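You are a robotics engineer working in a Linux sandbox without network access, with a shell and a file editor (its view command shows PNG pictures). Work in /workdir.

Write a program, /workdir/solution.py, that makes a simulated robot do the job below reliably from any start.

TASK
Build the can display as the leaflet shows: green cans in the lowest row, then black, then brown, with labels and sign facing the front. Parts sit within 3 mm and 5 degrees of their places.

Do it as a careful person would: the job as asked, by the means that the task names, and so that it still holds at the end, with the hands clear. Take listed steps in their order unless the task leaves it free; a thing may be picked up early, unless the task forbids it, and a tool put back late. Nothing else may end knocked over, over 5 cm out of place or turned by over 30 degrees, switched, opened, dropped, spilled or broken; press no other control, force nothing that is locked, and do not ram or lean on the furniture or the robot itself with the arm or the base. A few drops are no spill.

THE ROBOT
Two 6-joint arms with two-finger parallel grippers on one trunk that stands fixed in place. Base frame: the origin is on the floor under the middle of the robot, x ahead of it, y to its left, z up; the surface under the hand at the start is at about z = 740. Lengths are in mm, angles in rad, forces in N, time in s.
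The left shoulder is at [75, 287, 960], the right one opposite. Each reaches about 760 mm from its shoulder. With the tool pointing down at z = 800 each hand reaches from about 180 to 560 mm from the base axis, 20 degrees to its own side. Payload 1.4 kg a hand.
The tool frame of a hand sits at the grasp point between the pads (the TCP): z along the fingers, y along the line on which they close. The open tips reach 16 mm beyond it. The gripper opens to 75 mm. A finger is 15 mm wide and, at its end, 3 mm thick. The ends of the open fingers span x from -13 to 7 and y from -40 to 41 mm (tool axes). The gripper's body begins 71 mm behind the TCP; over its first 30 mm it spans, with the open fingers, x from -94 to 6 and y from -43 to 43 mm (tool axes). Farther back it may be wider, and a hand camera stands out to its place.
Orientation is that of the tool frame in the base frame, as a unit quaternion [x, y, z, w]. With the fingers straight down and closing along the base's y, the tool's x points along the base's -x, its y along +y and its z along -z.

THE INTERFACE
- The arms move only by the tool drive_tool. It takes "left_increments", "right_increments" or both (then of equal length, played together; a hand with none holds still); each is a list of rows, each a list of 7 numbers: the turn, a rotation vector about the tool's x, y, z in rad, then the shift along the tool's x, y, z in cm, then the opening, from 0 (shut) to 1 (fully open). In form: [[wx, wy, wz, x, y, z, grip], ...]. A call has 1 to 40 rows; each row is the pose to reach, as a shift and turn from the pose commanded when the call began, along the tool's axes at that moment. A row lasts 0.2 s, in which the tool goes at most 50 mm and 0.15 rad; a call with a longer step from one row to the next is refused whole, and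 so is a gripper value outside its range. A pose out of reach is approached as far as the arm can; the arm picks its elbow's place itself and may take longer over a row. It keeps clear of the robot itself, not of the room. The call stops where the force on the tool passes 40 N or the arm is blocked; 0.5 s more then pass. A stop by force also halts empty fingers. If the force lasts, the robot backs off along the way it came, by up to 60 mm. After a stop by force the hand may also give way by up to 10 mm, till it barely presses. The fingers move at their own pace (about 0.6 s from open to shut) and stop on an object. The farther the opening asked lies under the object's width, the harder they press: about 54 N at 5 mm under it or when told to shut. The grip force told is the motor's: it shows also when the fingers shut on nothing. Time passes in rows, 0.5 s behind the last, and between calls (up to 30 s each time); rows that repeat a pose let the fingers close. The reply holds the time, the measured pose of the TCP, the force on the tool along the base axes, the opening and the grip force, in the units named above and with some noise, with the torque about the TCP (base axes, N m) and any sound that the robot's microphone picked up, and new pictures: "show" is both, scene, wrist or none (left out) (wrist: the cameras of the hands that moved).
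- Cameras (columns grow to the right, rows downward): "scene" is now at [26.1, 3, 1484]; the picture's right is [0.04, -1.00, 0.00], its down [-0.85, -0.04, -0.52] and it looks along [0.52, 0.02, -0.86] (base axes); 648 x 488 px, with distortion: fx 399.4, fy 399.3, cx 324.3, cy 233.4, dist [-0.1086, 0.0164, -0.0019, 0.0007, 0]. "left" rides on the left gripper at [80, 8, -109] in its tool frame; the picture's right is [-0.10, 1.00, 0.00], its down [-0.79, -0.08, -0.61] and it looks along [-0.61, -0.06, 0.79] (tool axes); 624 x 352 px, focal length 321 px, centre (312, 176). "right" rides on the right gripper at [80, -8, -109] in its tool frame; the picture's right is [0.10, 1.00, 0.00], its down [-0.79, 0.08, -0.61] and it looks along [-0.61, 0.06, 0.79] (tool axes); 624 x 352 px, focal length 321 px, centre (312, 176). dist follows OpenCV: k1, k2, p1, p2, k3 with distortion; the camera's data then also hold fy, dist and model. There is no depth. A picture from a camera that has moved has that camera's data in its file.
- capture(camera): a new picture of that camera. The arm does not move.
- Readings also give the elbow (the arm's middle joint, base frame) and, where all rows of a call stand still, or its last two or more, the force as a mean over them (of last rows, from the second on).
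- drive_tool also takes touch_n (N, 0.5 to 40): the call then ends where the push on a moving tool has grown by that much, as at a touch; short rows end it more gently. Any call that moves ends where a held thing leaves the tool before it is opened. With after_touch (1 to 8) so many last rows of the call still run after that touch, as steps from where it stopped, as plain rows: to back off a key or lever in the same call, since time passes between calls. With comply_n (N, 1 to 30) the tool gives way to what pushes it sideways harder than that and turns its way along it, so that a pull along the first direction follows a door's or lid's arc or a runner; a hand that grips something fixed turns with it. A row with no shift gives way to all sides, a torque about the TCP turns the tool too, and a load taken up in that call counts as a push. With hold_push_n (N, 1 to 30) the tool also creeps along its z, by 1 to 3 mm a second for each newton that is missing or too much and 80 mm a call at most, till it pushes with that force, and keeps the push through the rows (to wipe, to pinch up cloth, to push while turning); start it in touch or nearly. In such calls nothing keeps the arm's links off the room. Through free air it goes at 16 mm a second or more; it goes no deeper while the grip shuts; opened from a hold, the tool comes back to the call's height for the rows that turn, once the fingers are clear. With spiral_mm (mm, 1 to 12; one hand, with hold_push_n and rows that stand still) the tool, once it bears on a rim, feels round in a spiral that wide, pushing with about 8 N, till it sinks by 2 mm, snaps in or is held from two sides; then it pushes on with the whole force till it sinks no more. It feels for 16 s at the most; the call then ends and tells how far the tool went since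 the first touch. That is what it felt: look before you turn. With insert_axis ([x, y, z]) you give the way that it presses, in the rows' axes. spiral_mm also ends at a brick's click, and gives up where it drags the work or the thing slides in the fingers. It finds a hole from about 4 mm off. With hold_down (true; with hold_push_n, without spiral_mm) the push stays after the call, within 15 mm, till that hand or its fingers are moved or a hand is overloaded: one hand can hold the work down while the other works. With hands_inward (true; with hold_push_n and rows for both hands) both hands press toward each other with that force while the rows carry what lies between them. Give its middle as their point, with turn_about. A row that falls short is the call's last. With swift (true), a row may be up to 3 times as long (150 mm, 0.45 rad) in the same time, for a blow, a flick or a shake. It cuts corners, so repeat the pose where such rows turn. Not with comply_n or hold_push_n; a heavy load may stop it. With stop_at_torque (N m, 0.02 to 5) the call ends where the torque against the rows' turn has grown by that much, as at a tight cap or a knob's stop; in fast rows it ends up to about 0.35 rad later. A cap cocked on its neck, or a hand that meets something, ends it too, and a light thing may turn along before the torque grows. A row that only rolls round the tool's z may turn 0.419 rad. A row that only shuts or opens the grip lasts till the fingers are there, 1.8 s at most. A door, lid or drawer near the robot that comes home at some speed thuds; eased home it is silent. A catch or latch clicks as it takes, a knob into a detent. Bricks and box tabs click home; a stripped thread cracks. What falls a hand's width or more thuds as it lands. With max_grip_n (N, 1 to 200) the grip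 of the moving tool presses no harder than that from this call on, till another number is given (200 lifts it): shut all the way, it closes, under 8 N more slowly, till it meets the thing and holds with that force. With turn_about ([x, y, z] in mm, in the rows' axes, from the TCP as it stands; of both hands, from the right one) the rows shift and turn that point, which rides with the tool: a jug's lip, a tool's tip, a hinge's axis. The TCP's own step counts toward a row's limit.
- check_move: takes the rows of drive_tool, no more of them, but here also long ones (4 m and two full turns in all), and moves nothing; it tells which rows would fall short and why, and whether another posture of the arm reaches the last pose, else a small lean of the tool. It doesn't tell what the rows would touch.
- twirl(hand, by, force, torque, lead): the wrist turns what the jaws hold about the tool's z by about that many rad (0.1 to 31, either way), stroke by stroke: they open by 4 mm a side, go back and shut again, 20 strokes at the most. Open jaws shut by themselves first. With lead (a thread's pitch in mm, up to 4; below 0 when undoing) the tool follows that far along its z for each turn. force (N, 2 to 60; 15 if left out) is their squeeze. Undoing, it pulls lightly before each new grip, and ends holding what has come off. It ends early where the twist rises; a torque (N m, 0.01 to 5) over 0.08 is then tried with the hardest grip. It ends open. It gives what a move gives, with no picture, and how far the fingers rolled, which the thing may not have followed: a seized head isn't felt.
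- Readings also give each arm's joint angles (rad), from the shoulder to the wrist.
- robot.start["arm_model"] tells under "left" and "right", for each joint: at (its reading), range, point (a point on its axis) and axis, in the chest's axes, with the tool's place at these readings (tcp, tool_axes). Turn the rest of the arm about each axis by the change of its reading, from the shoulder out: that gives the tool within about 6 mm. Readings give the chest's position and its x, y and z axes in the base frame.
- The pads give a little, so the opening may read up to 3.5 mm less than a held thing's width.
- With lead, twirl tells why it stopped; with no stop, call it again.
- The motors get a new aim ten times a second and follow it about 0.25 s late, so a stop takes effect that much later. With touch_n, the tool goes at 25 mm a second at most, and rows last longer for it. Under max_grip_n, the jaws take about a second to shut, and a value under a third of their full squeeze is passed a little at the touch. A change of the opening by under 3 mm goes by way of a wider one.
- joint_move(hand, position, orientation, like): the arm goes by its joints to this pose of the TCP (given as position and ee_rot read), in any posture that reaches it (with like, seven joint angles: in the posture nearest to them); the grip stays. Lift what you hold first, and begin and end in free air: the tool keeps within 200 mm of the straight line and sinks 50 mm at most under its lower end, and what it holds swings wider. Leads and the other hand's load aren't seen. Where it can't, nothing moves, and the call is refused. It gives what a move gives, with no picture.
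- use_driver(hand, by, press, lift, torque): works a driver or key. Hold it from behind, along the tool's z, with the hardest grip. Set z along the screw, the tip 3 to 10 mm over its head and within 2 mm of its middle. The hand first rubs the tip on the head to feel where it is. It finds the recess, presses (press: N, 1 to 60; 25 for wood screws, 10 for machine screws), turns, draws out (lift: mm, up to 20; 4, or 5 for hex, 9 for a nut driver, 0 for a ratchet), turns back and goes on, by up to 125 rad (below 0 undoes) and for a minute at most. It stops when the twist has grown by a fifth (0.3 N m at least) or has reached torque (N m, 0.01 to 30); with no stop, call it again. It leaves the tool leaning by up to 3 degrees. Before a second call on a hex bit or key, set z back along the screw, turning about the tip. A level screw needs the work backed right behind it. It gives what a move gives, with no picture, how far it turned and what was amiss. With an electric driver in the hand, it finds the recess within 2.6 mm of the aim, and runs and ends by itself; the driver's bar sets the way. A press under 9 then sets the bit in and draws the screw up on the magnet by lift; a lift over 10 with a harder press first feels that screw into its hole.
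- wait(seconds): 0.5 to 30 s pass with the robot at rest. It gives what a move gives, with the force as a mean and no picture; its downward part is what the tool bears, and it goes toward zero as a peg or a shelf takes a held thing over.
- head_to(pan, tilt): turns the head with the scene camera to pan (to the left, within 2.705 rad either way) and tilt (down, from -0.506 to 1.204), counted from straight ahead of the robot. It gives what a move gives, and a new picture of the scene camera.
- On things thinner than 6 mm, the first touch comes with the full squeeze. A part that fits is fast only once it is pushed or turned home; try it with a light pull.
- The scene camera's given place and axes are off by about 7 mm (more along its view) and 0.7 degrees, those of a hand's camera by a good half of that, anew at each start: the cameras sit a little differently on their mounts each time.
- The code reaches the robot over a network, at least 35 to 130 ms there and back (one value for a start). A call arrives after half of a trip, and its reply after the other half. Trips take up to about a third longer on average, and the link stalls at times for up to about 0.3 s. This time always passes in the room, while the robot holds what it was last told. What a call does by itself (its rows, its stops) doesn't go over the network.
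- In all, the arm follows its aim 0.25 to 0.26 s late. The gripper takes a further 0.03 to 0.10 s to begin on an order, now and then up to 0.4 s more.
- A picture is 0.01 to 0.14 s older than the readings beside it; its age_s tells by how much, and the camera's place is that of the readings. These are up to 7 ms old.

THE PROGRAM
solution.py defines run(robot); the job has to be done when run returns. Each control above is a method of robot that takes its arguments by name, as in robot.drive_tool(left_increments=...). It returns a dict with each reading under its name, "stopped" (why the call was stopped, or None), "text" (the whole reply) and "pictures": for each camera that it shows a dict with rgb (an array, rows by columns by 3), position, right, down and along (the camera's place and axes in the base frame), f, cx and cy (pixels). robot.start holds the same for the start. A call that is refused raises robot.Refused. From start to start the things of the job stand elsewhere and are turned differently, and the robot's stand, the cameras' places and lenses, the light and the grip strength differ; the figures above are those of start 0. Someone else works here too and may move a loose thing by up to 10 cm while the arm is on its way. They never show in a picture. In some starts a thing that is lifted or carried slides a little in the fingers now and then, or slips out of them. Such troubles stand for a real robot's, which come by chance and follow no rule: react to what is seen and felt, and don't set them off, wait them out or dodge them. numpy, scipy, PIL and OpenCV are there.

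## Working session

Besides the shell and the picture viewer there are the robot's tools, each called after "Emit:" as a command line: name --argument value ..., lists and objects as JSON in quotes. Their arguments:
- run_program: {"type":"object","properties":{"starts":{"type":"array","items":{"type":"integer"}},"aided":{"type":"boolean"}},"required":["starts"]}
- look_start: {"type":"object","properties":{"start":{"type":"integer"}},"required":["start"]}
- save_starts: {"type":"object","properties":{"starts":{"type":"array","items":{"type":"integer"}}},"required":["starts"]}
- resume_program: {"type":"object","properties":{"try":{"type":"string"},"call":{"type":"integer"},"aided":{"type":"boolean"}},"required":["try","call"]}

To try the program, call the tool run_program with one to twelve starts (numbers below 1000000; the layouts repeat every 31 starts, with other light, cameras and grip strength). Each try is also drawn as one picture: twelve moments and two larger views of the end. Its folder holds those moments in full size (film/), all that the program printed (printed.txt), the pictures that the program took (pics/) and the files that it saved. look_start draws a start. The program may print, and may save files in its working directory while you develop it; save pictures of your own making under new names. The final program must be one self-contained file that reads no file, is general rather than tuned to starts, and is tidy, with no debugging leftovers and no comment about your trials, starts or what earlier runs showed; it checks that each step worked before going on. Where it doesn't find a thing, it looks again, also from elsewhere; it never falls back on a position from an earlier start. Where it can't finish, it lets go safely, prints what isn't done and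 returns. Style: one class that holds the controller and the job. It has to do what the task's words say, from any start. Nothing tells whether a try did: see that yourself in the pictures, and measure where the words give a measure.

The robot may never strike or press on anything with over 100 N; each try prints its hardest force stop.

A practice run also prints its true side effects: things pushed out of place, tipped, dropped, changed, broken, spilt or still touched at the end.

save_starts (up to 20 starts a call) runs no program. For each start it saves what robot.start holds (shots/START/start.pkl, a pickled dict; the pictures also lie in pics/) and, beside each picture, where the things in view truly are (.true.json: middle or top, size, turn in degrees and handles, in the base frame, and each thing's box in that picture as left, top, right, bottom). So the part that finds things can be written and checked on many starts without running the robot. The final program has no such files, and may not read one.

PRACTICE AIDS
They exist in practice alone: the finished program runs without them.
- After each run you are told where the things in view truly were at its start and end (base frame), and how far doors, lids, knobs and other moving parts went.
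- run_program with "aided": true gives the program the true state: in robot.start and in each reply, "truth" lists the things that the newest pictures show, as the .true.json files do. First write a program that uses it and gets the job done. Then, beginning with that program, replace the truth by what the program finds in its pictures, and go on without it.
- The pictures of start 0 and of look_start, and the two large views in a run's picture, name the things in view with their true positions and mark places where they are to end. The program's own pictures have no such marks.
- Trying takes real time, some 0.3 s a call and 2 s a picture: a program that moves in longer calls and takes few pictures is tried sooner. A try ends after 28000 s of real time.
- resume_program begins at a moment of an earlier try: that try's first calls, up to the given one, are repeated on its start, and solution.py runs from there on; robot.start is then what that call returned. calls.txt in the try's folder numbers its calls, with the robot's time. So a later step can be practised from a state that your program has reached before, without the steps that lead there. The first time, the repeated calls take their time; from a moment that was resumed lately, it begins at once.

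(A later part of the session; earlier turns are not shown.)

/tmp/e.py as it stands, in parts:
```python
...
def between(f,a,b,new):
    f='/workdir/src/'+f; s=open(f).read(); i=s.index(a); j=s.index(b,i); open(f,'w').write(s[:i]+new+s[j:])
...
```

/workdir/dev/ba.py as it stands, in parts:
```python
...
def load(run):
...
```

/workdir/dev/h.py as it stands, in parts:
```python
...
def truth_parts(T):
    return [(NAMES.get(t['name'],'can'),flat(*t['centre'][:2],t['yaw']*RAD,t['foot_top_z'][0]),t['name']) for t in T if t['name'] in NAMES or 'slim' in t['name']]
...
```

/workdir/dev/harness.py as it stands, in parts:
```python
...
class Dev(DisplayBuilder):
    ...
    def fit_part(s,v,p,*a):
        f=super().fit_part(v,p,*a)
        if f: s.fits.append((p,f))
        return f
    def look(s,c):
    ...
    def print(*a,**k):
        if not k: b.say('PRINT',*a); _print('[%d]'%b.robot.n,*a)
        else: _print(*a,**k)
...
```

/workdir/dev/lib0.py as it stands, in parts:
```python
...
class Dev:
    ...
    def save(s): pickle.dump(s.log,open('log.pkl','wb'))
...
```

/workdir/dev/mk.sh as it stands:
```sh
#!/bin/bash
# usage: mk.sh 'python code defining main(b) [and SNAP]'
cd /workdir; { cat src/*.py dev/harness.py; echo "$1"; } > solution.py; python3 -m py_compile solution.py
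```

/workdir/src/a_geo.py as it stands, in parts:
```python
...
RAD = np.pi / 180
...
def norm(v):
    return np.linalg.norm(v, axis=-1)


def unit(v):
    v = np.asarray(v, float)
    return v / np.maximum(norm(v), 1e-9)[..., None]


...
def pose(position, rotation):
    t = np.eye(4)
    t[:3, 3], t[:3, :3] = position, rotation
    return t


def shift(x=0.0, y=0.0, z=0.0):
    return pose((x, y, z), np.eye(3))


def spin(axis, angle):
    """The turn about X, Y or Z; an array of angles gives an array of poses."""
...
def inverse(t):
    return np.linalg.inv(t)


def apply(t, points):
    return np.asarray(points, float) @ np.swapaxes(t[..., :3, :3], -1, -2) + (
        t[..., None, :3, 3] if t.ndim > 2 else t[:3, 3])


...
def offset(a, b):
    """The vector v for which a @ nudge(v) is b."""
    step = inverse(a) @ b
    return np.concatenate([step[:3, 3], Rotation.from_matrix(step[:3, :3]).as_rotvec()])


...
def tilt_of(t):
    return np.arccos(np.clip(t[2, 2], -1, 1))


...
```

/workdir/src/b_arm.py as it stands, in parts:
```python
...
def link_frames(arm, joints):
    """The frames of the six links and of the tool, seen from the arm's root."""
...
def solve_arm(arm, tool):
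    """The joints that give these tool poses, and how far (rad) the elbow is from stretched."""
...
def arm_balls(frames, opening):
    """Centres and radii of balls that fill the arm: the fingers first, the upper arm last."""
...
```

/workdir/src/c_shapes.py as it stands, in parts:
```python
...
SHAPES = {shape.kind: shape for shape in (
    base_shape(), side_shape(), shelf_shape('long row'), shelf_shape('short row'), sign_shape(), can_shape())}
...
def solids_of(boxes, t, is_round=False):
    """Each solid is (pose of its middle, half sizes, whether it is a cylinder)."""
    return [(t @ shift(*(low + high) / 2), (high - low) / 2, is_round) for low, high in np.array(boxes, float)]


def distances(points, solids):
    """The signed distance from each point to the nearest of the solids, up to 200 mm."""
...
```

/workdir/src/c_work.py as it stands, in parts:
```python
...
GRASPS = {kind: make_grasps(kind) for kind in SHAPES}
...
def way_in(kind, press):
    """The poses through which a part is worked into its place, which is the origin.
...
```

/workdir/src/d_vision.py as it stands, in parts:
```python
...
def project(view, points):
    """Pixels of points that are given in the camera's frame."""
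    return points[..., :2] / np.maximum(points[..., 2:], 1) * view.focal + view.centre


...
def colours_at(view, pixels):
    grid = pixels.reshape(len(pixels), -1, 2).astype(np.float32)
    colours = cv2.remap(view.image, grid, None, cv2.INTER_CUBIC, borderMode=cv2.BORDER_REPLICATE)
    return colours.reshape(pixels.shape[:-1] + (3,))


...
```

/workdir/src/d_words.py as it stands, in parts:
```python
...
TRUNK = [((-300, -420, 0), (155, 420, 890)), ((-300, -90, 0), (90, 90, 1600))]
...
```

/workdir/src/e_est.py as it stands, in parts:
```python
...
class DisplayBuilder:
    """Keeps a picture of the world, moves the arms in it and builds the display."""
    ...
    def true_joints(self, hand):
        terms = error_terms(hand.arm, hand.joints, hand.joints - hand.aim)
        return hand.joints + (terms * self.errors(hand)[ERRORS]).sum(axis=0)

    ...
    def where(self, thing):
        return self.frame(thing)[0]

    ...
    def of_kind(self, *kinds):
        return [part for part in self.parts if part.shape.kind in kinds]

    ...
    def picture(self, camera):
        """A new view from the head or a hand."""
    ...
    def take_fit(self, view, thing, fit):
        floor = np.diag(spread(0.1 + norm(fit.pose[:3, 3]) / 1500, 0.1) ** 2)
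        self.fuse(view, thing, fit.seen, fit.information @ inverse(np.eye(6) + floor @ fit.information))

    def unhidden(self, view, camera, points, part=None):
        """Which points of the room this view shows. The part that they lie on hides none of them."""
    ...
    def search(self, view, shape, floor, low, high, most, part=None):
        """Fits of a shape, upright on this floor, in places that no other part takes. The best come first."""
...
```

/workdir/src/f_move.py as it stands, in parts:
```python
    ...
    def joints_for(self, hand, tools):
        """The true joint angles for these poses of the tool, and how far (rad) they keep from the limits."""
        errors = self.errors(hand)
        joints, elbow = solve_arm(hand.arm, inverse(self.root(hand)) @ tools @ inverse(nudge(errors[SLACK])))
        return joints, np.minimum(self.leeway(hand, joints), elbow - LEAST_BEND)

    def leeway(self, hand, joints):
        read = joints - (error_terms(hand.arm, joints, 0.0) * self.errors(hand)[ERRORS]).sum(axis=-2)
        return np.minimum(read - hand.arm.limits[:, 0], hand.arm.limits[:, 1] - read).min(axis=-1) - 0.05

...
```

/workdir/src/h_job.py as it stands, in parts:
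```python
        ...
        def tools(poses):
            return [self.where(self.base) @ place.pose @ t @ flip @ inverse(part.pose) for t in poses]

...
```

```bash
cd /workdir && cat runs/022_start6/log.txt | cut -c1-430 | head -32
```

```text
[42 0s]  drag 5 [360.  33.] -90
[42 0s] [[0.699, 0.483, 2.368, 0.054, 1.831, 0.348], [0.703, 0.455, 2.421, 0.031, 1.832, 0.351], [0.701, 0.429, 2.389, -0.232, 2.033, 0.722]]
[43 81s] TEXT right hand out of reach, approached as far as the arm can: row 5 (row 5: the arm would meet the robot's body; short by 13.0 mm and 0.0 rad)
[43 81s]     J [0.679, 0.471, 2.309, -0.185, 1.878, 0.471] aim [0.701, 0.429, 2.389, -0.232, 2.033, 0.722] [ 366.9 -104.1  769. ] [8.3, 4.8, 0.2] [0.35, -0.01, -1.03]
[43 81s]    at [347.2  36.9 727. ] yaw -79.4 tilt 5.6 open 15.3 F [28.  14.9 -5.1] M [-3440.  6020.   170.]
[44 81s]   look right 4 seen; sign6*0.39/1.00/0
[44 81s]       base0 est [368.   46.1 740. ] yaw -85.8 tilt 0.5 TRUE [366.0, 40.0, 752.0] -86.0 0 z[740.0, 765.0]
[44 81s] [[0.729, 0.404, 2.441, -0.295, 2.069, 0.787], [0.668, 0.401, 2.496, -0.12, 2.135, 0.565]]
[45 82s] TEXT right hand out of reach, approached as far as the arm can: row 1 (row 1: the arm would meet the robot's body; short by 8.0 mm and 0.07 rad)
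[45 82s]     J [0.679, 0.469, 2.309, -0.18, 1.876, 0.468] aim [0.668, 0.401, 2.496, -0.12, 2.135, 0.565] [ 328.  -176.4  754.5] [9.7, 5.0, 0.6] [0.33, -0.06, -1.0]
[45 82s]    at [366.3  52.9 744.3] yaw -82.9 tilt 1.3 open 15.3 F [ 57.4  45.6 -11.3] M [-8530. 12470. -2050.]
[45 82s] t: 82.1
left_position: [229.0, 357.9, 1088.8]
left_ee_rot: [-0.228, 0.925, 0.091, 0.29]
left_contact_force: [0.8, 3.0, -3.0]
left_moment: [0.01, -0.08, -0.09]
left_grip_width: 74.9
left_gripper_force: 0.1
left_joint angles: [-0.201, -0.616, 0.0, 1.857, 1.311, 1.768, 0.222]
left_elbow: [-69.9, 274.1, 1176.0]
right_position: [369.0, -90.6, 762.8]
right_ee_rot: [-0.06, 0.951, 0.02, 0.302]
right_contact_force: [9.7, 5.0, 0.6]
right_moment: [0.33, -0.06, -1.0]
right_grip_width: 15.3
right_gripper_force: 52.9
right_joint angles: [0.679, 0.469, 0.0, 2.309, -0.18, 1.876, 0.468]
right_elbow: [169.2, -212.2, 1194.9]
right hand out of reach, approached as far as the arm can: row 1 (row 1: the arm would meet the robot's body; short by 8.0 mm and 0.07 rad)
right joints allow a turn about the tool's z of: [0.0, -2.618]
chest position: [0.1, 0.1, 960.0]
chest axes: [[1.0, 0.0, -0.0001], [0.0, 1.0, -0.0001], [0.0001, 0.0001, 1.0]]
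```

```bash
cd /workdir && dev/mk.sh "SNAP=('017_start6',26)
def main(b):
    R=np.random.default_rng(1); out=[]
    for i in range(500):
        h=b.hands[i%2]
        y=h.side*R.uniform(-150,480); z=R.choice([750,765,790,830,880,950,1050]); 
        rot=spin(Z,-h.side*R.uniform(-.6,1.3))@spin(Y,-R.uniform(-.4,1.1))@DOWN@spin(Z,R.choice([0,0,1])*R.uniform(-1.6,1.6))
        a=shift(430,y,z)@rot; e=shift(120,y,z)@rot; m=shift(400,h.side*250,950)@spin(Y,-.5)@DOWN
        if b.joints_for(h,a)[1]<0.02: continue
        rows=[]
        for t in (m,shift(z=60)@a,a,e):
            s=offset(h.command,t); rows.append([float(v) for v in (*s[3:],*s[:3]/10,1)])
        try: r=b.robot.r.check_move(**{h.name+'_increments':rows})['text']
        except Exception as x: r='REF'+str(x)
        out.append((h.name,a,r))
    pickle.dump((out,b.left.arm,b.right.arm),open('body.pkl','wb'))
" && echo ok
```

```text
ok
```

Emit:
resume_program --try "017_start6" --call 26 --aided true

```text
start 6: the program ran to its end; ended at 77 s after 373 calls; force stops 0; side effects: none; picture: runs/023_start6/film.png
truly, at the start (base frame, mm): display base middle [378.0, 50.0, 752.0], turned -85.0 degrees; stepped side middle [435.0, -140.0, 835.0], turned 0.0 degrees; stepped side middle [435.0, -185.0, 835.0], turned 0.0 degrees; three-well shelf middle [299.0, 351.0, 746.0], turned 95.0 degrees; slim sweet corn tuna can middle [305.0, -305.0, 768.0], turned -125.0 degrees; slim sweet corn tuna can middle [390.0, -424.0, 768.0], turned -83.0 degrees; slim sweet corn tuna can middle [657.0, -297.0, 768.0], turned -25.0 degrees; three-well shelf middle [452.0, 340.0, 746.0], turned -91.0 degrees; slim hot pepper tuna can middle [305.0, -401.0, 768.0], turned -56.0 degrees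; slim hot pepper tuna can middle [487.0, -309.0, 768.0], turned -15.0 degrees; slim hot pepper tuna can middle [654.0, -382.0, 768.0], turned -110.0 degrees; two-well shelf middle [650.0, 352.0, 746.0], turned -86.0 degrees; slim sweet pepper tuna can middle [388.0, -305.0, 768.0], turned -45.0 degrees; slim sweet pepper tuna can middle [512.0, -387.0, 768.0], turned -126.0 degrees; header sign middle [435.0, -230.0, 778.0], turned -180.0 degrees; tuna fillet tin middle [290.0, -530.0, 753.0], turned -87.0 degrees
truly, at the end (base frame, mm): display base middle [378.0, 50.0, 752.0], turned -85.0 degrees; stepped side middle [435.0, -140.0, 835.0], turned 0.0 degrees; stepped side middle [435.0, -185.0, 835.0], turned 0.0 degrees; three-well shelf middle [299.0, 351.0, 746.0], turned 95.0 degrees; slim sweet corn tuna can middle [305.0, -305.0, 768.0], turned -125.0 degrees; slim sweet corn tuna can middle [390.0, -424.0, 768.0], turned -83.0 degrees; slim sweet corn tuna can middle [657.0, -297.0, 768.0], turned -25.0 degrees; three-well shelf middle [452.0, 340.0, 746.0], turned -91.0 degrees; slim hot pepper tuna can middle [305.0, -401.0, 768.0], turned -56.0 degrees; slim hot pepper tuna can middle [487.0, -309.0, 768.0], turned -15.0 degrees; slim hot pepper tuna can middle [654.0, -382.0, 768.0], turned -110.0 degrees; two-well shelf middle [650.0, 352.0, 746.0], turned -86.0 degrees; slim sweet pepper tuna can middle [388.0, -305.0, 768.0], turned -45.0 degrees; slim sweet pepper tuna can middle [512.0, -387.0, 768.0], turned -126.0 degrees; header sign middle [435.0, -230.0, 778.0], turned -180.0 degrees; tuna fillet tin middle [290.0, -530.0, 753.0], turned -87.0 degrees
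calls 26 t 0 placed 0
```

```bash
cd /workdir && ls -d runs/* | tail -2; python3 - <<'E'
import pickle,glob,re,collections
out=pickle.load(open(sorted(glob.glob('runs/*/body.pkl'))[-1],'rb'))[0]
print(len(out))
c=collections.Counter(re.sub(r'[-\d.]+','#',r) for _,_,r in out)
for k,v in c.most_common(12): print(v,k[:330])
E
```

```text
runs/022_start6
runs/023_start6
373
125 right hand would fall short: row # (row #: the arm would meet the robot's body; short by # mm and # rad; no clear posture reaches the last pose from here)
117 left hand would fall short: row # (row #: the arm would meet the robot's body; short by # mm and # rad; no clear posture reaches the last pose from here)
44 every row is in reach
16 left hand would fall short: row # (row #: joint # at its end (# is at the shoulder); short by # mm and # rad; no clear posture reaches the last pose from here)
12 right hand would fall short: row # (row #: joint # at its end (# is at the shoulder); short by # mm and # rad; no clear posture reaches the last pose from here)
9 left hand would fall short: row # (row #: the arm would meet the robot's body; short by # mm and # rad; no clear posture reaches the last pose from here; it does with the tool turned by [#, #, #] rad about the base axes)
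8 right hand would fall short: row # (row #: the arm would meet the robot's body; short by # mm and # rad; no clear posture reaches the last pose from here; it does with the tool turned by [#, #, #] rad about the base axes)
5 right hand would fall short: row # (row #: joint # at its end (# is at the shoulder); short by # mm and # rad; another posture of the arm reaches the last pose)
5 right hand would fall short: row #, # (row #: joint # at its end (# is at the shoulder); short by # mm and # rad; no clear posture reaches the last pose from here)
5 left hand would fall short: row # (row #: joint # at its end (# is at the shoulder); short by # mm and # rad; no clear posture reaches the last pose from here; it does with the tool turned by [#, #, #] rad about the base axes)
4 left hand would fall short: row #, # (row #: joint # at its end (# is at the shoulder); short by # mm and # rad; no clear posture reaches the last pose from here; it does with the tool turned by [#, #, #] rad about the base axes)
3 right hand would fall short: row # (row #: joint # at its end (# is at the shoulder); short by # mm and # rad; no clear posture reaches the last pose from here; it does with the tool turned by [#, #, #] rad about the base axes)
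```

```bash
cd /workdir && cat > dev/body.py <<'E'
exec(open('/workdir/dev/h.py').read())
import re
out,L,R=pickle.load(open('runs/023_start6/body.pkl','rb'))
rows=[]
for n,a,r in out:
    m=re.search(r"row 4: the arm would meet the robot's body; short by ([\d.]+) mm and ([\d.]+)",r)
    if not m or 'row 3' in r: continue
    arm=L if n=='left' else R; t=a.copy(); t[0,3]=120+float(m[1])
    j=solve_arm(arm,inverse(shift(*arm.root))@t)[0]; fr=shift(*arm.root)@link_frames(arm,j); c,rad=arm_balls(fr,75.)
    g=distances(c,solids_of(TRUNK,shift()))-rad; i=g.argmin()
    rows.append((g.min(),i,*c[i],*t[:3,3],180-tilt_of(t)/RAD,j[2],j[5],float(m[2])))
rows=np.array(rows); rows=rows[np.argsort(rows[:,0])]
np.set_printoptions(precision=1)
print(len(rows),np.percentile(rows[:,0],[0,5,25,50,75,90,95,100]))
print(rows[::-1][:60:2]); print(rows[::12])
E
python3 dev/body.py
```

```text
261 [-108.4  -60.5  -27.4   -6.9    6.6   25.3   44.    66.3]
[[  66.3   54.   138.5  326.1  985.3  271.   381.7  950.    39.7    2.5    0.     0. ]
 [  60.    20.   205.4 -331.8  926.2  198.  -299.9  950.    38.1    2.4   -0.7    0. ]
 [  54.7    0.   187.6 -149.5  935.2  210.  -181.   950.    29.4    2.4   -0.     0. ]
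 [  51.4   54.   109.5 -342.8  970.4  227.  -255.2  950.    45.6    2.6   -0.6    0. ]
 [  45.2    5.   187.   291.6  925.4  217.   280.5  950.    46.     2.7    1.3    0. ]
 [  44.2   18.   132.  -345.3  935.2  153.  -312.8  950.     4.     2.4    0.3    0. ]
 [  44.    18.   135.6  344.6  935.   173.   354.2  950.     7.7    2.3   -1.5    0. ]
 [  43.9   18.   133.1  297.5  934.9  157.   327.7  950.     9.8    2.4   -0.8    0. ]
 [  43.8    0.   144.5 -214.1  934.8  170.  -243.   950.    14.     2.4   -0.2    0. ]
 [  40.6   34.   202.5  440.2  824.5  238.   474.   765.    18.6    2.4   -1.8    0. ]
 [  35.4   33.   201.4  410.9  813.2  255.   402.1  765.    28.9    2.5   -2.     0. ]
 [  30.6   54.   111.9  247.1  949.6  257.   276.4  950.    53.7    2.7    0.4    0. ]
 [  28.2   54.   174.3  473.8  769.4  250.   348.1  750.    46.6    2.5   -1.8    0. ]
 [  25.3   54.   145.4 -292.6  944.3  287.  -249.8  950.    55.7    2.7   -0.1    0. ]
 [  20.8   54.   181.   452.   918.   225.   392.1  790.     6.4    2.6   -1.1    0. ]
 [  18.3   15.   182.8 -429.1  792.4  238.  -449.7  750.    40.4    2.5   -1.7    0. ]
 [  17.6   39.   189.6 -380.2  823.1  242.  -358.4  750.    38.3    2.7   -1.7    0. ]
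 [  15.2   54.   199.2  381.   842.   318.   424.3  765.    22.2    2.5   -0.1    0. ]
 [  14.5   15.   180.3 -423.6  818.6  202.  -467.6  765.     5.2    2.5   -1.2    0. ]
 [  14.3   54.   182.4 -453.5  882.4  217.  -397.   750.     9.9    2.7   -1.2    0. ]
 [  13.9   33.   179.9  184.4  884.9  212.   219.5  830.     8.5    2.6   -0.1    0. ]
 [  13.4   39.   185.4 -403.8  875.   213.  -427.9  790.    16.6    2.7   -1.1    0. ]
 [  12.2   58.   178.3  433.1  937.2  311.   405.9  750.    60.1    2.8   -1.     0. ]
 [  11.7   54.   195.6 -115.1  892.1  224.   -44.6  765.     5.6    1.9   -0.2    0. ]
 [  11.6   15.   177.  -425.1  865.1  240.  -433.6  830.    51.7    2.4   -2.     0. ]
 [  11.2    0.   167.2 -373.8  816.8  155.  -411.   830.    12.5    2.4   -0.2    0. ]
 [  10.2   54.   122.4  459.2  886.1  180.   466.2  750.    13.4    2.3   -0.6    0. ]
 [   9.1   54.   129.  -306.7  928.1  231.  -263.3  830.    12.9    2.7   -0.2    0. ]
 [   8.9   15.   174.9 -102.2  884.   176.  -150.7  830.     0.5    2.5    0.7    0. ]
 [   8.7   54.   192.7  336.3  857.7  310.   422.2  830.    47.8    2.9    0.3    0. ]]
[[-108.4   54.    75.6 -166.5  750.2  221.  -143.1  765.    59.2    1.2    1.7    0. ]
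 [ -61.    54.    55.1   58.   890.4  190.    50.2  830.    29.4    1.9    1.4    0. ]
 [ -46.4   54.   114.1 -360.7  872.6  186.  -402.1  750.     4.7    2.6   -0.1    0. ]
 [ -42.8   54.    71.7   76.2  920.2  142.    75.5  790.     8.1    2.3    1.     0. ]
 [ -35.9   33.   130.1   -0.8  843.4  161.    37.4  790.     5.5    2.2    0.5    0. ]
 [ -29.8   54.    89.2   17.6  912.2  201.    69.   830.    19.8    1.8    0.8    0. ]
 [ -26.4   18.    99.7  163.4  864.6  137.   172.5  880.     5.3    2.5   -0.2    0. ]
 [ -21.2   54.   162.8  201.7  855.4  257.   157.8  750.     8.1    2.4    0.2    0. ]
 [ -14.6   54.   169.4  270.5  863.3  271.   191.7  790.    23.9    2.7   -0.2    0. ]
 [ -11.6   54.   172.4  240.1  826.6  299.   240.2  750.    22.4    2.7    0.3    0. ]
 [  -9.1   54.   174.9  -10.8  815.2  267.   102.3  790.    43.7    2.1    0.2    0. ]
 [  -6.3   54.   177.7  310.   811.2  261.   204.1  750.    29.1    2.8   -0.5    0. ]
 [  -4.9   54.   179.1 -246.5  831.7  311.  -238.5  765.    26.7    2.7    0.2    0. ]
 [  -2.8   54.   181.2 -419.   756.6  240.  -283.3  750.    51.     2.8   -1.7    0. ]
 [   0.1   54.   184.1 -133.8  808.3  237.    -8.5  750.    30.3    2.4   -0.1    0. ]
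 [   1.8   54.   185.8 -141.7  812.   300.  -212.6  750.    28.8    2.6    1.     0. ]
 [   5.3   54.    92.1  454.3  877.8  211.   446.1  790.    17.1    2.6   -0.8    0. ]
 [   8.9   15.   174.9 -102.2  884.   176.  -150.7  830.     0.5    2.5    0.7    0. ]
 [  12.2   58.   178.3  433.1  937.2  311.   405.9  750.    60.1    2.8   -1.     0. ]
 [  17.6   39.   189.6 -380.2  823.1  242.  -358.4  750.    38.3    2.7   -1.7    0. ]
 [  35.4   33.   201.4  410.9  813.2  255.   402.1  765.    28.9    2.5   -2.     0. ]
 [  45.2    5.   187.   291.6  925.4  217.   280.5  950.    46.     2.7    1.3    0. ]]
```

```bash
cd /workdir && cat >> dev/body.py <<'E'
print('----')
def gap(arm,j,T):
    fr=shift(*arm.root)@link_frames(arm,j); c,rad=arm_balls(fr,15.); g=distances(c,T)-rad; i=g.argmin(); return g.min(),i,c[i],fr[6,:3,3]
a2,a3=np.array([[0.703, 0.455, 2.421, 0.031, 1.832, 0.351], [0.701, 0.429, 2.389, -0.232, 2.033, 0.722]])
for j in (np.array([0.699, 0.483, 2.368, 0.054, 1.831, 0.348]),a2,a2+(a3-a2)/4,a3): print(gap(R,j,solids_of(TRUNK,shift())))
for name,T in (('old',TRUNK),('new',[((-300,-425,0),(170,425,930)),((-300,-90,0),(90,90,1600)),((0,235,0),(135,340,1040)),((0,-340,0),(135,-235,1040))])):
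  S=solids_of(T,shift()); G=[]
  for n,a,r in out:
    m=re.search(r"row 4: the arm would meet the robot's body; short by ([\d.]+) mm and ([\d.]+)",r)
    if not m or 'row 3' in r: continue
    arm=L if n=='left' else R; t=a.copy(); t[0,3]=120+float(m[1])
    j=solve_arm(arm,inverse(shift(*arm.root))@t)[0]; fr=shift(*arm.root)@link_frames(arm,j); c,rad=arm_balls(fr,75.); g=distances(c,S)-rad; G.append((g.min(),g.argmin(),*c[g.argmin()],*t[:3,3],j[2],j[3],j[5]))
  G=np.array(G); print(name,np.percentile(G[:,0],[0,5,25,50,75,90,95,100]))
print(G[np.argsort(-G[:,0])[:10]])
E
python3 dev/body.py | sed -n '/----/,$p'
```

```text
----
(np.float64(-6.025575507210391), np.int64(54), array([ 178. , -160. ,  819.5]), array([ 297.1, -137.7,  734.6]))
(np.float64(-16.107374949284292), np.int64(54), array([ 167.9, -167.2,  819.8]), array([ 287. , -144.9,  734.8]))
(np.float64(-5.4226510226649225), np.int64(54), array([ 178.6, -148. ,  812.4]), array([ 307.1, -134.1,  740.3]))
(np.float64(39.712970374681106), np.int64(54), array([223.7, -87.3, 802.7]), array([ 366.9, -104. ,  769.1]))
old [-108.4  -60.5  -27.4   -6.9    6.6   25.3   44.    66.3]
new [-123.4  -84.6  -53.7  -39.2  -30.   -26.6  -25.6  -25. ]
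[[ -25.    64.    75.1 -313.2 1060.   213.  -427.9  790.     2.7    0.4   -1.1]
 [ -25.    64.    74.1 -286.5 1060.   176.  -150.7  830.     2.5    0.7    0.7]
 [ -25.    64.    76.8  290.6 1060.   178.   164.4  830.     2.5    0.7    1. ]
 [ -25.    64.    74.5 -288.  1060.   217.  -212.2  830.     2.5    0.7   -1. ]
 [ -25.    64.    75.1  289.5 1060.   214.   202.5  790.     2.7    0.3   -0.6]
 [ -25.    64.    75.2  315.5 1060.   211.   446.1  790.     2.6    0.3   -0.8]
 [ -25.1   64.    85.1  300.7 1059.9  257.   261.9  765.     2.8   -0.    -1. ]
 [ -25.2   64.    77.6 -319.3 1059.8  153.  -430.9  830.     2.4    0.8   -0.3]
 [ -25.2   64.    86.  -295.4 1059.8  194.  -221.6  830.     2.5    0.8    0.7]
 [ -25.2   64.    73.1  322.9 1059.8  270.   405.9  830.     2.7    0.4   -2. ]]
```

```bash
cd /workdir && cat dev/disc.py | head -12; cat > dev/t6.py <<'E'
exec(open('/workdir/dev/h.py').read())
import zlib
def state(run,n):
    b=DisplayBuilder.__new__(DisplayBuilder); vars(b).update(pickle.loads(zlib.decompress(pickle.load(open('runs/%s/look_%d.pkl'%(run,n),'rb'))[0]))); return b
for run,n in (('017_start1',63),('017_start7',80),('017_start1',44)):
    b=state(run,n); h=b.right; p=h.held; pl=b.places[0]
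    for t in way_in('side',3):
        j,l=b.joints_for(h,b.where(b.base)@pl.pose@t@inverse(p.pose)); print(j,'%.2f'%l)
    print(h.joints,b.leeway(h,b.true_joints(h)),offset(GRASPS['side'].tools[3],inverse(p.pose)))
E
python3 dev/t6.py
```

```text
exec(open('/workdir/dev/h.py').read())
import zlib,os
ALL=pickle.load(open('dev/layouts.pkl','rb'))
class Fake:
    def capture(s,camera): return s.r
def load_look(f):
    z,cam,p,T=pickle.load(open(f,'rb')); b=DisplayBuilder.__new__(DisplayBuilder); vars(b).update(pickle.loads(zlib.decompress(z)))
    for q in b.parts: q.shape=SHAPES[q.shape.kind]
    p['rgb']=cv2.imdecode(p['rgb'],1); b.robot=Fake(); b.robot.r={'pictures':{cam:p}}
    return b,{'scene':b.head,'left':b.left,'right':b.right}[cam],T
def firsts():
    for run in sorted(glob.glob('runs/011_*' if len(sys.argv)<2 else 'none')):
[0.92 0.77 1.38 0.43 2.01 0.83] 0.97
[0.92 0.79 1.4  0.4  2.01 0.83] 0.98
[0.91 0.77 1.44 0.37 2.   0.82] 1.03
[0.95 0.87 1.24 0.56 2.08 0.83] 0.83
[0.98 0.88 1.22 0.61 2.11 0.85] 0.81
[0.95 0.94 1.16 0.65 2.06 0.85] 0.74
[0.94 0.98 1.1  0.68 2.03 0.84] 0.69
[0.92 0.91 0.99 0.88 1.99 0.81] 0.5825420097811209 [-1.21 -0.55 -3.68 -0.01  0.   -0.  ]
[1.   0.7  1.48 0.46 2.03 0.9 ] 1.01
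[1.   0.72 1.49 0.42 2.03 0.9 ] 1.01
[0.99 0.69 1.54 0.4  2.02 0.89] 1.02
[1.03 0.8  1.34 0.58 2.09 0.91] 0.92
[1.06 0.82 1.31 0.64 2.12 0.94] 0.86
[1.03 0.86 1.26 0.66 2.07 0.93] 0.84
[1.02 0.9  1.22 0.69 2.04 0.92] 0.81
[1.01 0.83 1.16 0.78 2.06 0.97] 0.707918533877087 [ 0.91 -0.5  -2.53 -0.    0.02 -0.  ]
[0.91 0.79 1.35 0.47 2.   0.83] 0.93
[0.91 0.8  1.37 0.43 2.   0.83] 0.95
[0.9  0.78 1.41 0.4  1.99 0.82] 1.00
[0.94 0.89 1.21 0.59 2.07 0.83] 0.79
[0.97 0.9  1.19 0.64 2.1  0.85] 0.77
[0.95 0.95 1.12 0.68 2.05 0.85] 0.70
[0.93 0.99 1.06 0.71 2.02 0.84] 0.65
[0.91 0.77 1.34 0.49 1.98 0.81] 0.9339525010391109 [-2.29 -0.24 -1.84 -0.01  0.02 -0.  ]
```

```bash
cd /workdir && cat >> dev/h.py <<'E'
import zlib,os
class FakeCam:
    def capture(s,camera): return s.r
def load_look(run,n):
    z,cam,p,T=pickle.load(open('/workdir/runs/%s/look_%d.pkl'%(run,n),'rb')); b=DisplayBuilder.__new__(DisplayBuilder); vars(b).update(pickle.loads(zlib.decompress(z)))
    for q in b.parts: q.shape=SHAPES[q.shape.kind]
    p['rgb']=cv2.imdecode(p['rgb'],1); b.robot=FakeCam(); b.robot.r={'pictures':{cam:p}}
    return b,{'scene':b.head,'left':b.left,'right':b.right}[cam],T
E
cat > dev/t6.py <<'E'
exec(open('/workdir/dev/h.py').read())
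for run,n in (('017_start1',63),('017_start7',80)):
    b,c,T=load_look(run,n); h=b.right; p=h.held; pl=b.places[0]; print(b.where(h),b.where(b.base)); b.look(c); print(b.where(h),b.where(b.base))
    t=b.where(b.base)@pl.pose@way_in('side',3)[0]@inverse(p.pose)
    print(b.joints_for(h,np.array(between(b.where(h),t,6,6/130))))
E
python3 dev/t6.py
```

```text
[[ -0.83  -0.01   0.56 409.64]
 [ -0.01   1.     0.01 115.91]
 [ -0.56   0.01  -0.83 868.9 ]
 [  0.     0.     0.     1.  ]] [[  0.     1.     0.   379.19]
 [ -1.     0.     0.     3.89]
 [  0.    -0.     1.   740.  ]
 [  0.     0.     0.     1.  ]]
[[ -0.83  -0.01   0.56 409.5 ]
 [ -0.01   1.     0.01 116.58]
 [ -0.56   0.01  -0.83 868.97]
 [  0.     0.     0.     1.  ]] [[ -0.    -1.     0.   379.22]
 [  1.    -0.     0.     4.43]
 [ -0.     0.     1.   739.99]
 [  0.     0.     0.     1.  ]]
(array([[ 0.93,  0.93,  0.99,  0.86,  2.04,  0.89],
       [ 0.93,  0.93,  0.99,  0.89,  2.06,  0.94],
       [ 0.94,  0.93,  0.98,  0.92,  2.08,  0.99],
       [ 0.94,  0.94,  0.97,  0.95,  2.09,  1.04],
       [ 0.94,  0.95,  0.96,  0.98,  2.11,  1.09],
       [ 0.94,  0.95,  0.94,  1.02,  2.13,  1.14],
       [ 0.94,  0.96,  0.92,  1.05,  2.14,  1.19],
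       [ 0.94,  0.97,  0.91,  1.09,  2.15,  1.25],
       [ 0.94,  0.98,  0.89,  1.13,  2.17,  1.3 ],
       [ 0.94,  1.  ,  0.86,  1.17,  2.18,  1.36],
       [ 0.94,  1.01,  0.84,  1.22,  2.18,  1.41],
       [ 0.94,  1.02,  0.81,  1.26,  2.19,  1.47],
       [ 0.94,  1.04,  0.79,  1.31,  2.2 ,  1.52],
       [ 0.94,  1.06,  0.76,  1.35,  2.2 ,  1.58],
       [ 0.94,  1.07,  0.72,  1.4 ,  2.2 ,  1.63],
       [ 0.94,  1.09,  0.69,  1.45,  2.21,  1.69],
       [ 0.94,  1.11,  0.65,  1.5 ,  2.21,  1.74],
       [ 0.93,  1.13,  0.61,  1.55,  2.2 ,  1.8 ],
       [ 0.93,  1.16,  0.57,  1.6 ,  2.2 ,  1.85],
       [ 0.93,  1.18,  0.52,  1.65,  2.2 ,  1.91],
       [ 0.93,  1.21,  0.47,  1.71,  2.19,  1.96],
       [ 0.92,  1.25,  0.4 ,  1.77,  2.18,  2.01],
       [ 0.92,  1.31,  0.29,  1.86,  2.18,  2.06],
       [ 0.92,  1.33,  0.24,  1.91,  2.17,  2.11],
       [ 0.91,  1.34,  0.24,  1.93,  2.16,  2.16],
       [ 0.91,  1.34,  0.24,  1.96,  2.14,  2.21],
       [ 0.9 ,  1.34,  0.24,  1.98,  2.13,  2.26],
       [ 0.9 ,  1.35,  0.24,  2.  ,  2.12,  2.3 ],
       [ 0.89,  1.35,  0.24,  2.02,  2.11,  2.35],
       [ 0.89,  1.35,  0.24,  2.04,  2.09,  2.39],
       [ 0.88,  1.35,  0.24,  2.06,  2.08,  2.44],
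       [ 0.88,  1.36,  0.24,  2.08,  2.06,  2.48],
       [ 0.87,  1.36,  0.24,  2.1 ,  2.04,  2.52],
       [ 0.86,  1.36,  0.24,  2.11,  2.02,  2.56],
       [ 0.86,  1.36,  0.24,  2.13,  2.01,  2.6 ],
       [ 0.85,  1.36,  0.24,  2.14,  1.99,  2.64],
       [ 0.84,  1.37,  0.24,  2.16,  1.97,  2.67],
       [ 0.84,  1.37,  0.24,  2.17,  1.95,  2.71],
       [ 0.83,  1.37,  0.24,  2.18,  1.93,  2.75],
       [ 0.82,  1.37,  0.24,  2.19,  1.91,  2.78],
       [ 0.81,  1.37,  0.24,  2.2 ,  1.89,  2.82],
       [ 0.81,  1.37,  0.24,  2.21,  1.87,  2.85],
       [ 0.8 ,  1.38,  0.24,  2.22,  1.85,  2.88],
       [ 0.79,  1.38,  0.24,  2.23,  1.83,  2.92],
       [ 0.78,  1.38,  0.24,  2.23,  1.81,  2.95],
       [ 0.77,  1.38,  0.24,  2.24,  1.79,  2.98],
       [ 0.76,  1.38,  0.24,  2.24,  1.77,  3.01],
       [ 0.75,  1.33,  0.33,  2.2 ,  1.75,  3.04],
       [ 0.74,  1.29,  0.42,  2.16,  1.73,  3.07],
       [ 0.73,  1.26,  0.49,  2.13,  1.71,  3.1 ],
       [ 0.72,  1.23,  0.54,  2.11,  1.69,  3.13],
       [ 0.71,  1.21,  0.59,  2.09,  1.67, -3.12],
       [ 0.7 ,  1.19,  0.63,  2.07,  1.64, -3.09],
       [ 0.69,  1.17,  0.67,  2.05,  1.62, -3.06],
       [ 0.68,  1.15,  0.71,  2.03,  1.6 , -3.03],
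       [ 0.67,  1.13,  0.75,  2.01,  1.58, -3.  ],
       [ 0.66,  1.11,  0.79,  1.99,  1.56, -2.97],
       [ 0.65,  1.09,  0.82,  1.97,  1.54, -2.95],
       [ 0.64,  1.07,  0.86,  1.95,  1.52, -2.92],
       [ 0.63,  1.05,  0.89,  1.93,  1.5 , -2.89],
       [ 0.62,  1.04,  0.93,  1.91,  1.48, -2.86],
       [ 0.6 ,  1.02,  0.96,  1.89,  1.46, -2.83],
       [ 0.59,  1.  ,  1.  ,  1.87,  1.44, -2.8 ],
       [ 0.58,  0.98,  1.03,  1.85,  1.42, -2.77],
       [ 0.57,  0.96,  1.06,  1.83,  1.4 , -2.74],
       [ 0.56,  0.95,  1.1 ,  1.81,  1.38, -2.71],
       [ 0.55,  0.93,  1.13,  1.79,  1.36, -2.69],
       [ 0.53,  0.91,  1.16,  1.77,  1.35, -2.66]]), array([ 0.58,  0.55,  0.52,  0.49,  0.46,  0.42,  0.39,  0.35,  0.31,  0.26,  0.22,  0.18,  0.13,  0.08,  0.03, -0.02, -0.07, -0.12, -0.17, -0.22, -0.28, -0.34, -0.43, -0.48, -0.51, -0.53, -0.55,
       -0.58, -0.6 , -0.62, -0.64, -0.65, -0.67, -0.69, -0.7 , -0.72, -0.73, -0.74, -0.76, -0.77, -0.78, -0.82, -0.85, -0.88, -0.92, -0.95, -0.98, -1.01, -1.04, -1.07, -1.1 , -1.13, -1.1 , -1.08,
       -1.05, -1.02, -0.99, -0.96, -0.93, -0.9 , -0.87, -0.84, -0.82, -0.79, -0.76, -0.73, -0.7 , -0.67]))
[[ -0.83  -0.01   0.56 374.1 ]
 [ -0.01   1.     0.01 116.13]
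 [ -0.56   0.01  -0.83 858.39]
 [  0.     0.     0.     1.  ]] [[  0.01   1.     0.   341.16]
 [ -1.     0.01   0.     0.82]
 [  0.    -0.     1.   739.9 ]
 [  0.     0.     0.     1.  ]]
[[ -0.83  -0.01   0.56 373.93]
 [ -0.01   1.     0.01 116.07]
 [ -0.56   0.01  -0.83 858.49]
 [  0.     0.     0.     1.  ]] [[ -0.01  -1.     0.   341.2 ]
 [  1.    -0.01   0.     0.75]
 [ -0.     0.     1.   739.9 ]
 [  0.     0.     0.     1.  ]]
(array([[ 1.01,  0.86,  1.14,  0.82,  2.06,  0.96],
       [ 1.01,  0.86,  1.13,  0.85,  2.08,  1.02],
       [ 1.02,  0.86,  1.12,  0.88,  2.1 ,  1.07],
       [ 1.02,  0.87,  1.11,  0.91,  2.12,  1.12],
       [ 1.02,  0.87,  1.1 ,  0.95,  2.13,  1.17],
       [ 1.02,  0.88,  1.09,  0.98,  2.14,  1.23],
       [ 1.02,  0.89,  1.07,  1.02,  2.16,  1.28],
       [ 1.02,  0.9 ,  1.06,  1.06,  2.17,  1.33],
       [ 1.02,  0.91,  1.04,  1.1 ,  2.18,  1.39],
       [ 1.02,  0.92,  1.02,  1.14,  2.18,  1.45],
       [ 1.02,  0.93,  1.  ,  1.18,  2.19,  1.5 ],
       [ 1.02,  0.94,  0.98,  1.22,  2.2 ,  1.56],
       [ 1.02,  0.95,  0.96,  1.27,  2.2 ,  1.61],
       [ 1.02,  0.96,  0.94,  1.31,  2.2 ,  1.67],
       [ 1.02,  0.98,  0.92,  1.35,  2.2 ,  1.72],
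       [ 1.02,  0.99,  0.89,  1.39,  2.2 ,  1.78],
       [ 1.01,  1.  ,  0.87,  1.43,  2.2 ,  1.83],
       [ 1.01,  1.02,  0.85,  1.47,  2.19,  1.89],
       [ 1.01,  1.03,  0.83,  1.52,  2.19,  1.94],
       [ 1.01,  1.04,  0.8 ,  1.55,  2.18,  1.99],
       [ 1.  ,  1.06,  0.78,  1.59,  2.17,  2.04],
       [ 1.  ,  1.07,  0.76,  1.63,  2.16,  2.09],
       [ 1.  ,  1.08,  0.74,  1.66,  2.15,  2.14],
       [ 0.99,  1.09,  0.72,  1.7 ,  2.14,  2.19],
       [ 0.99,  1.1 ,  0.71,  1.73,  2.13,  2.24],
       [ 0.99,  1.11,  0.69,  1.76,  2.12,  2.29],
       [ 0.98,  1.12,  0.68,  1.79,  2.1 ,  2.33],
       [ 0.98,  1.13,  0.67,  1.82,  2.09,  2.38],
       [ 0.97,  1.14,  0.66,  1.84,  2.07,  2.42],
       [ 0.96,  1.14,  0.65,  1.86,  2.06,  2.46],
       [ 0.96,  1.15,  0.65,  1.88,  2.04,  2.5 ],
       [ 0.95,  1.15,  0.64,  1.9 ,  2.02,  2.54],
       [ 0.95,  1.15,  0.64,  1.91,  2.01,  2.58],
       [ 0.94,  1.15,  0.65,  1.93,  1.99,  2.62],
       [ 0.93,  1.15,  0.65,  1.94,  1.97,  2.66],
       [ 0.93,  1.15,  0.66,  1.95,  1.95,  2.7 ],
       [ 0.92,  1.15,  0.67,  1.95,  1.93,  2.73],
       [ 0.91,  1.14,  0.68,  1.96,  1.91,  2.77],
       [ 0.9 ,  1.14,  0.69,  1.96,  1.89,  2.8 ],
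       [ 0.9 ,  1.13,  0.71,  1.96,  1.87,  2.84],
       [ 0.89,  1.12,  0.73,  1.96,  1.85,  2.87],
       [ 0.88,  1.12,  0.75,  1.96,  1.83,  2.9 ],
       [ 0.87,  1.11,  0.77,  1.96,  1.81,  2.94],
       [ 0.86,  1.1 ,  0.79,  1.96,  1.79,  2.97],
       [ 0.85,  1.09,  0.81,  1.95,  1.77,  3.  ],
       [ 0.84,  1.08,  0.83,  1.95,  1.75,  3.03],
       [ 0.83,  1.06,  0.85,  1.94,  1.73,  3.06],
       [ 0.82,  1.05,  0.88,  1.93,  1.71,  3.09],
       [ 0.81,  1.04,  0.9 ,  1.92,  1.69,  3.12],
       [ 0.8 ,  1.03,  0.93,  1.91,  1.67, -3.13],
       [ 0.79,  1.02,  0.95,  1.9 ,  1.65, -3.1 ],
       [ 0.78,  1.  ,  0.98,  1.89,  1.63, -3.07],
       [ 0.77,  0.99,  1.  ,  1.88,  1.6 , -3.04],
       [ 0.76,  0.98,  1.03,  1.87,  1.58, -3.01],
       [ 0.75,  0.96,  1.06,  1.86,  1.56, -2.99],
       [ 0.74,  0.95,  1.08,  1.84,  1.54, -2.96],
       [ 0.73,  0.93,  1.11,  1.83,  1.52, -2.93],
       [ 0.72,  0.92,  1.14,  1.81,  1.5 , -2.9 ],
       [ 0.71,  0.9 ,  1.16,  1.8 ,  1.48, -2.87],
       [ 0.7 ,  0.89,  1.19,  1.78,  1.46, -2.84],
       [ 0.68,  0.87,  1.22,  1.77,  1.44, -2.81],
       [ 0.67,  0.86,  1.25,  1.75,  1.42, -2.79],
       [ 0.66,  0.84,  1.27,  1.73,  1.41, -2.76],
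       [ 0.65,  0.82,  1.3 ,  1.72,  1.39, -2.73],
       [ 0.64,  0.81,  1.33,  1.7 ,  1.37, -2.7 ],
       [ 0.62,  0.79,  1.36,  1.68,  1.35, -2.67],
       [ 0.61,  0.77,  1.39,  1.66,  1.33, -2.64],
       [ 0.6 ,  0.76,  1.41,  1.64,  1.31, -2.61]]), array([ 0.68,  0.65,  0.62,  0.59,  0.55,  0.51,  0.48,  0.44,  0.4 ,  0.36,  0.31,  0.27,  0.23,  0.19,  0.14,  0.1 ,  0.06,  0.01, -0.03, -0.07, -0.1 , -0.14, -0.19, -0.24, -0.29, -0.33, -0.38,
       -0.42, -0.47, -0.51, -0.55, -0.59, -0.63, -0.67, -0.71, -0.74, -0.78, -0.82, -0.85, -0.89, -0.92, -0.95, -0.98, -1.02, -1.05, -1.08, -1.11, -1.14, -1.17, -1.06, -1.04, -1.01, -0.98, -0.95,
       -0.92, -0.89, -0.86, -0.83, -0.8 , -0.78, -0.75, -0.72, -0.69, -0.66, -0.63, -0.6 , -0.57, -0.55]))
```

```bash
cd /workdir && cat > dev/t7.py <<'E'
exec(open('/workdir/dev/h.py').read())
rows=[]
for run in sorted(glob.glob('runs/01[1-7]_*')):
    run=run[5:]
    fs=sorted(int(f.split('_')[-1][:-4]) for f in glob.glob('runs/%s/look_*.pkl'%run))
    for n in fs[2:22:1 if run<'013' else 2]:
        try: b,c,T=load_look(run,n)
        except Exception as e: continue
        if not b.of_kind('base'): continue
        for h in b.hands:
            if not hasattr(h,'lag'): h.lag=np.zeros(6)
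        for p in b.parts:
            if not hasattr(p,'misses'): p.misses=0
        base=b.of_kind('base')[0]; tr=[t for k,t,_ in truth_parts(T) if k=='base']
        if not tr: continue
        b.parts=[p for p in b.parts]
        v=b.picture(c); f=b.fit_part(v,base)
        if not f or not f.good: continue
        b.take_fit(v,base,f); cam,t=b.where(v),b.where(base)
        if (t[:3,0]@tr[0][:3,0])<0: t=t@spin(Z,np.pi)
        scale=v.focal[0]/norm(t[:3,3]-cam[:3,3])
        for sign in (1,-1):
            P=apply(t,base.shape.marks*(sign,sign,1)); fac=unit(cam[:3,3]-P)@(-sign*t[:3,1]); sh=b.unhidden(v,cam,P,base)
            if (sh&(fac>0.2)).mean()<.3: continue
            col=np.maximum(colours_at(v,project(v,apply(inverse(cam),P))),0)+8; g=np.clip((np.log(col[:,1]/col[:,0])-base.shape.plain)/.1,-1,1.5)
            rows.append((sign,c.name=='scene',fac[sh].mean(),scale,g[sh].mean()))
R=np.array(rows); np.save('dev/front.npy',R)
for sign in (1,-1):
  for lo,hi in ((0,.15),(.15,.18),(.18,.21),(.21,.25),(.25,.35),(.35,.5),(.5,3)):
    r=R[(R[:,0]==sign)&(R[:,2]*R[:,3]>lo)&(R[:,2]*R[:,3]<=hi)]
    if len(r): print(sign,lo,hi,len(r),'scene %d'%r[:,1].sum(),np.percentile(r[:,4],[0,10,50,90,100]))
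E
time OMP_NUM_THREADS=1 python3 dev/t7.py 2>&1 | tail -20
```

```text
1 0 0.15 4 scene 4 [-0.61 -0.57 -0.19  0.21  0.25]
1 0.15 0.18 4 scene 3 [1.2  1.29 1.5  1.5  1.5 ]
1 0.18 0.21 4 scene 0 [1.25 1.3  1.45 1.5  1.5 ]
1 0.21 0.25 7 scene 0 [0.85 1.17 1.5  1.5  1.5 ]
1 0.25 0.35 10 scene 0 [1.2  1.27 1.44 1.5  1.5 ]
1 0.35 0.5 9 scene 0 [0.21 1.14 1.5  1.5  1.5 ]
1 0.5 3 2 scene 0 [0.95 1.   1.2  1.41 1.46]
-1 0.21 0.25 1 scene 0 [-1. -1. -1. -1. -1.]
-1 0.25 0.35 12 scene 0 [-1.   -1.   -0.95 -0.9  -0.79]
-1 0.35 0.5 1 scene 0 [-0.91 -0.91 -0.91 -0.91 -0.91]
-1 0.5 3 1 scene 0 [-1. -1. -1. -1. -1.]
real	0m20.816s
user	0m19.447s
sys	0m1.320s
```

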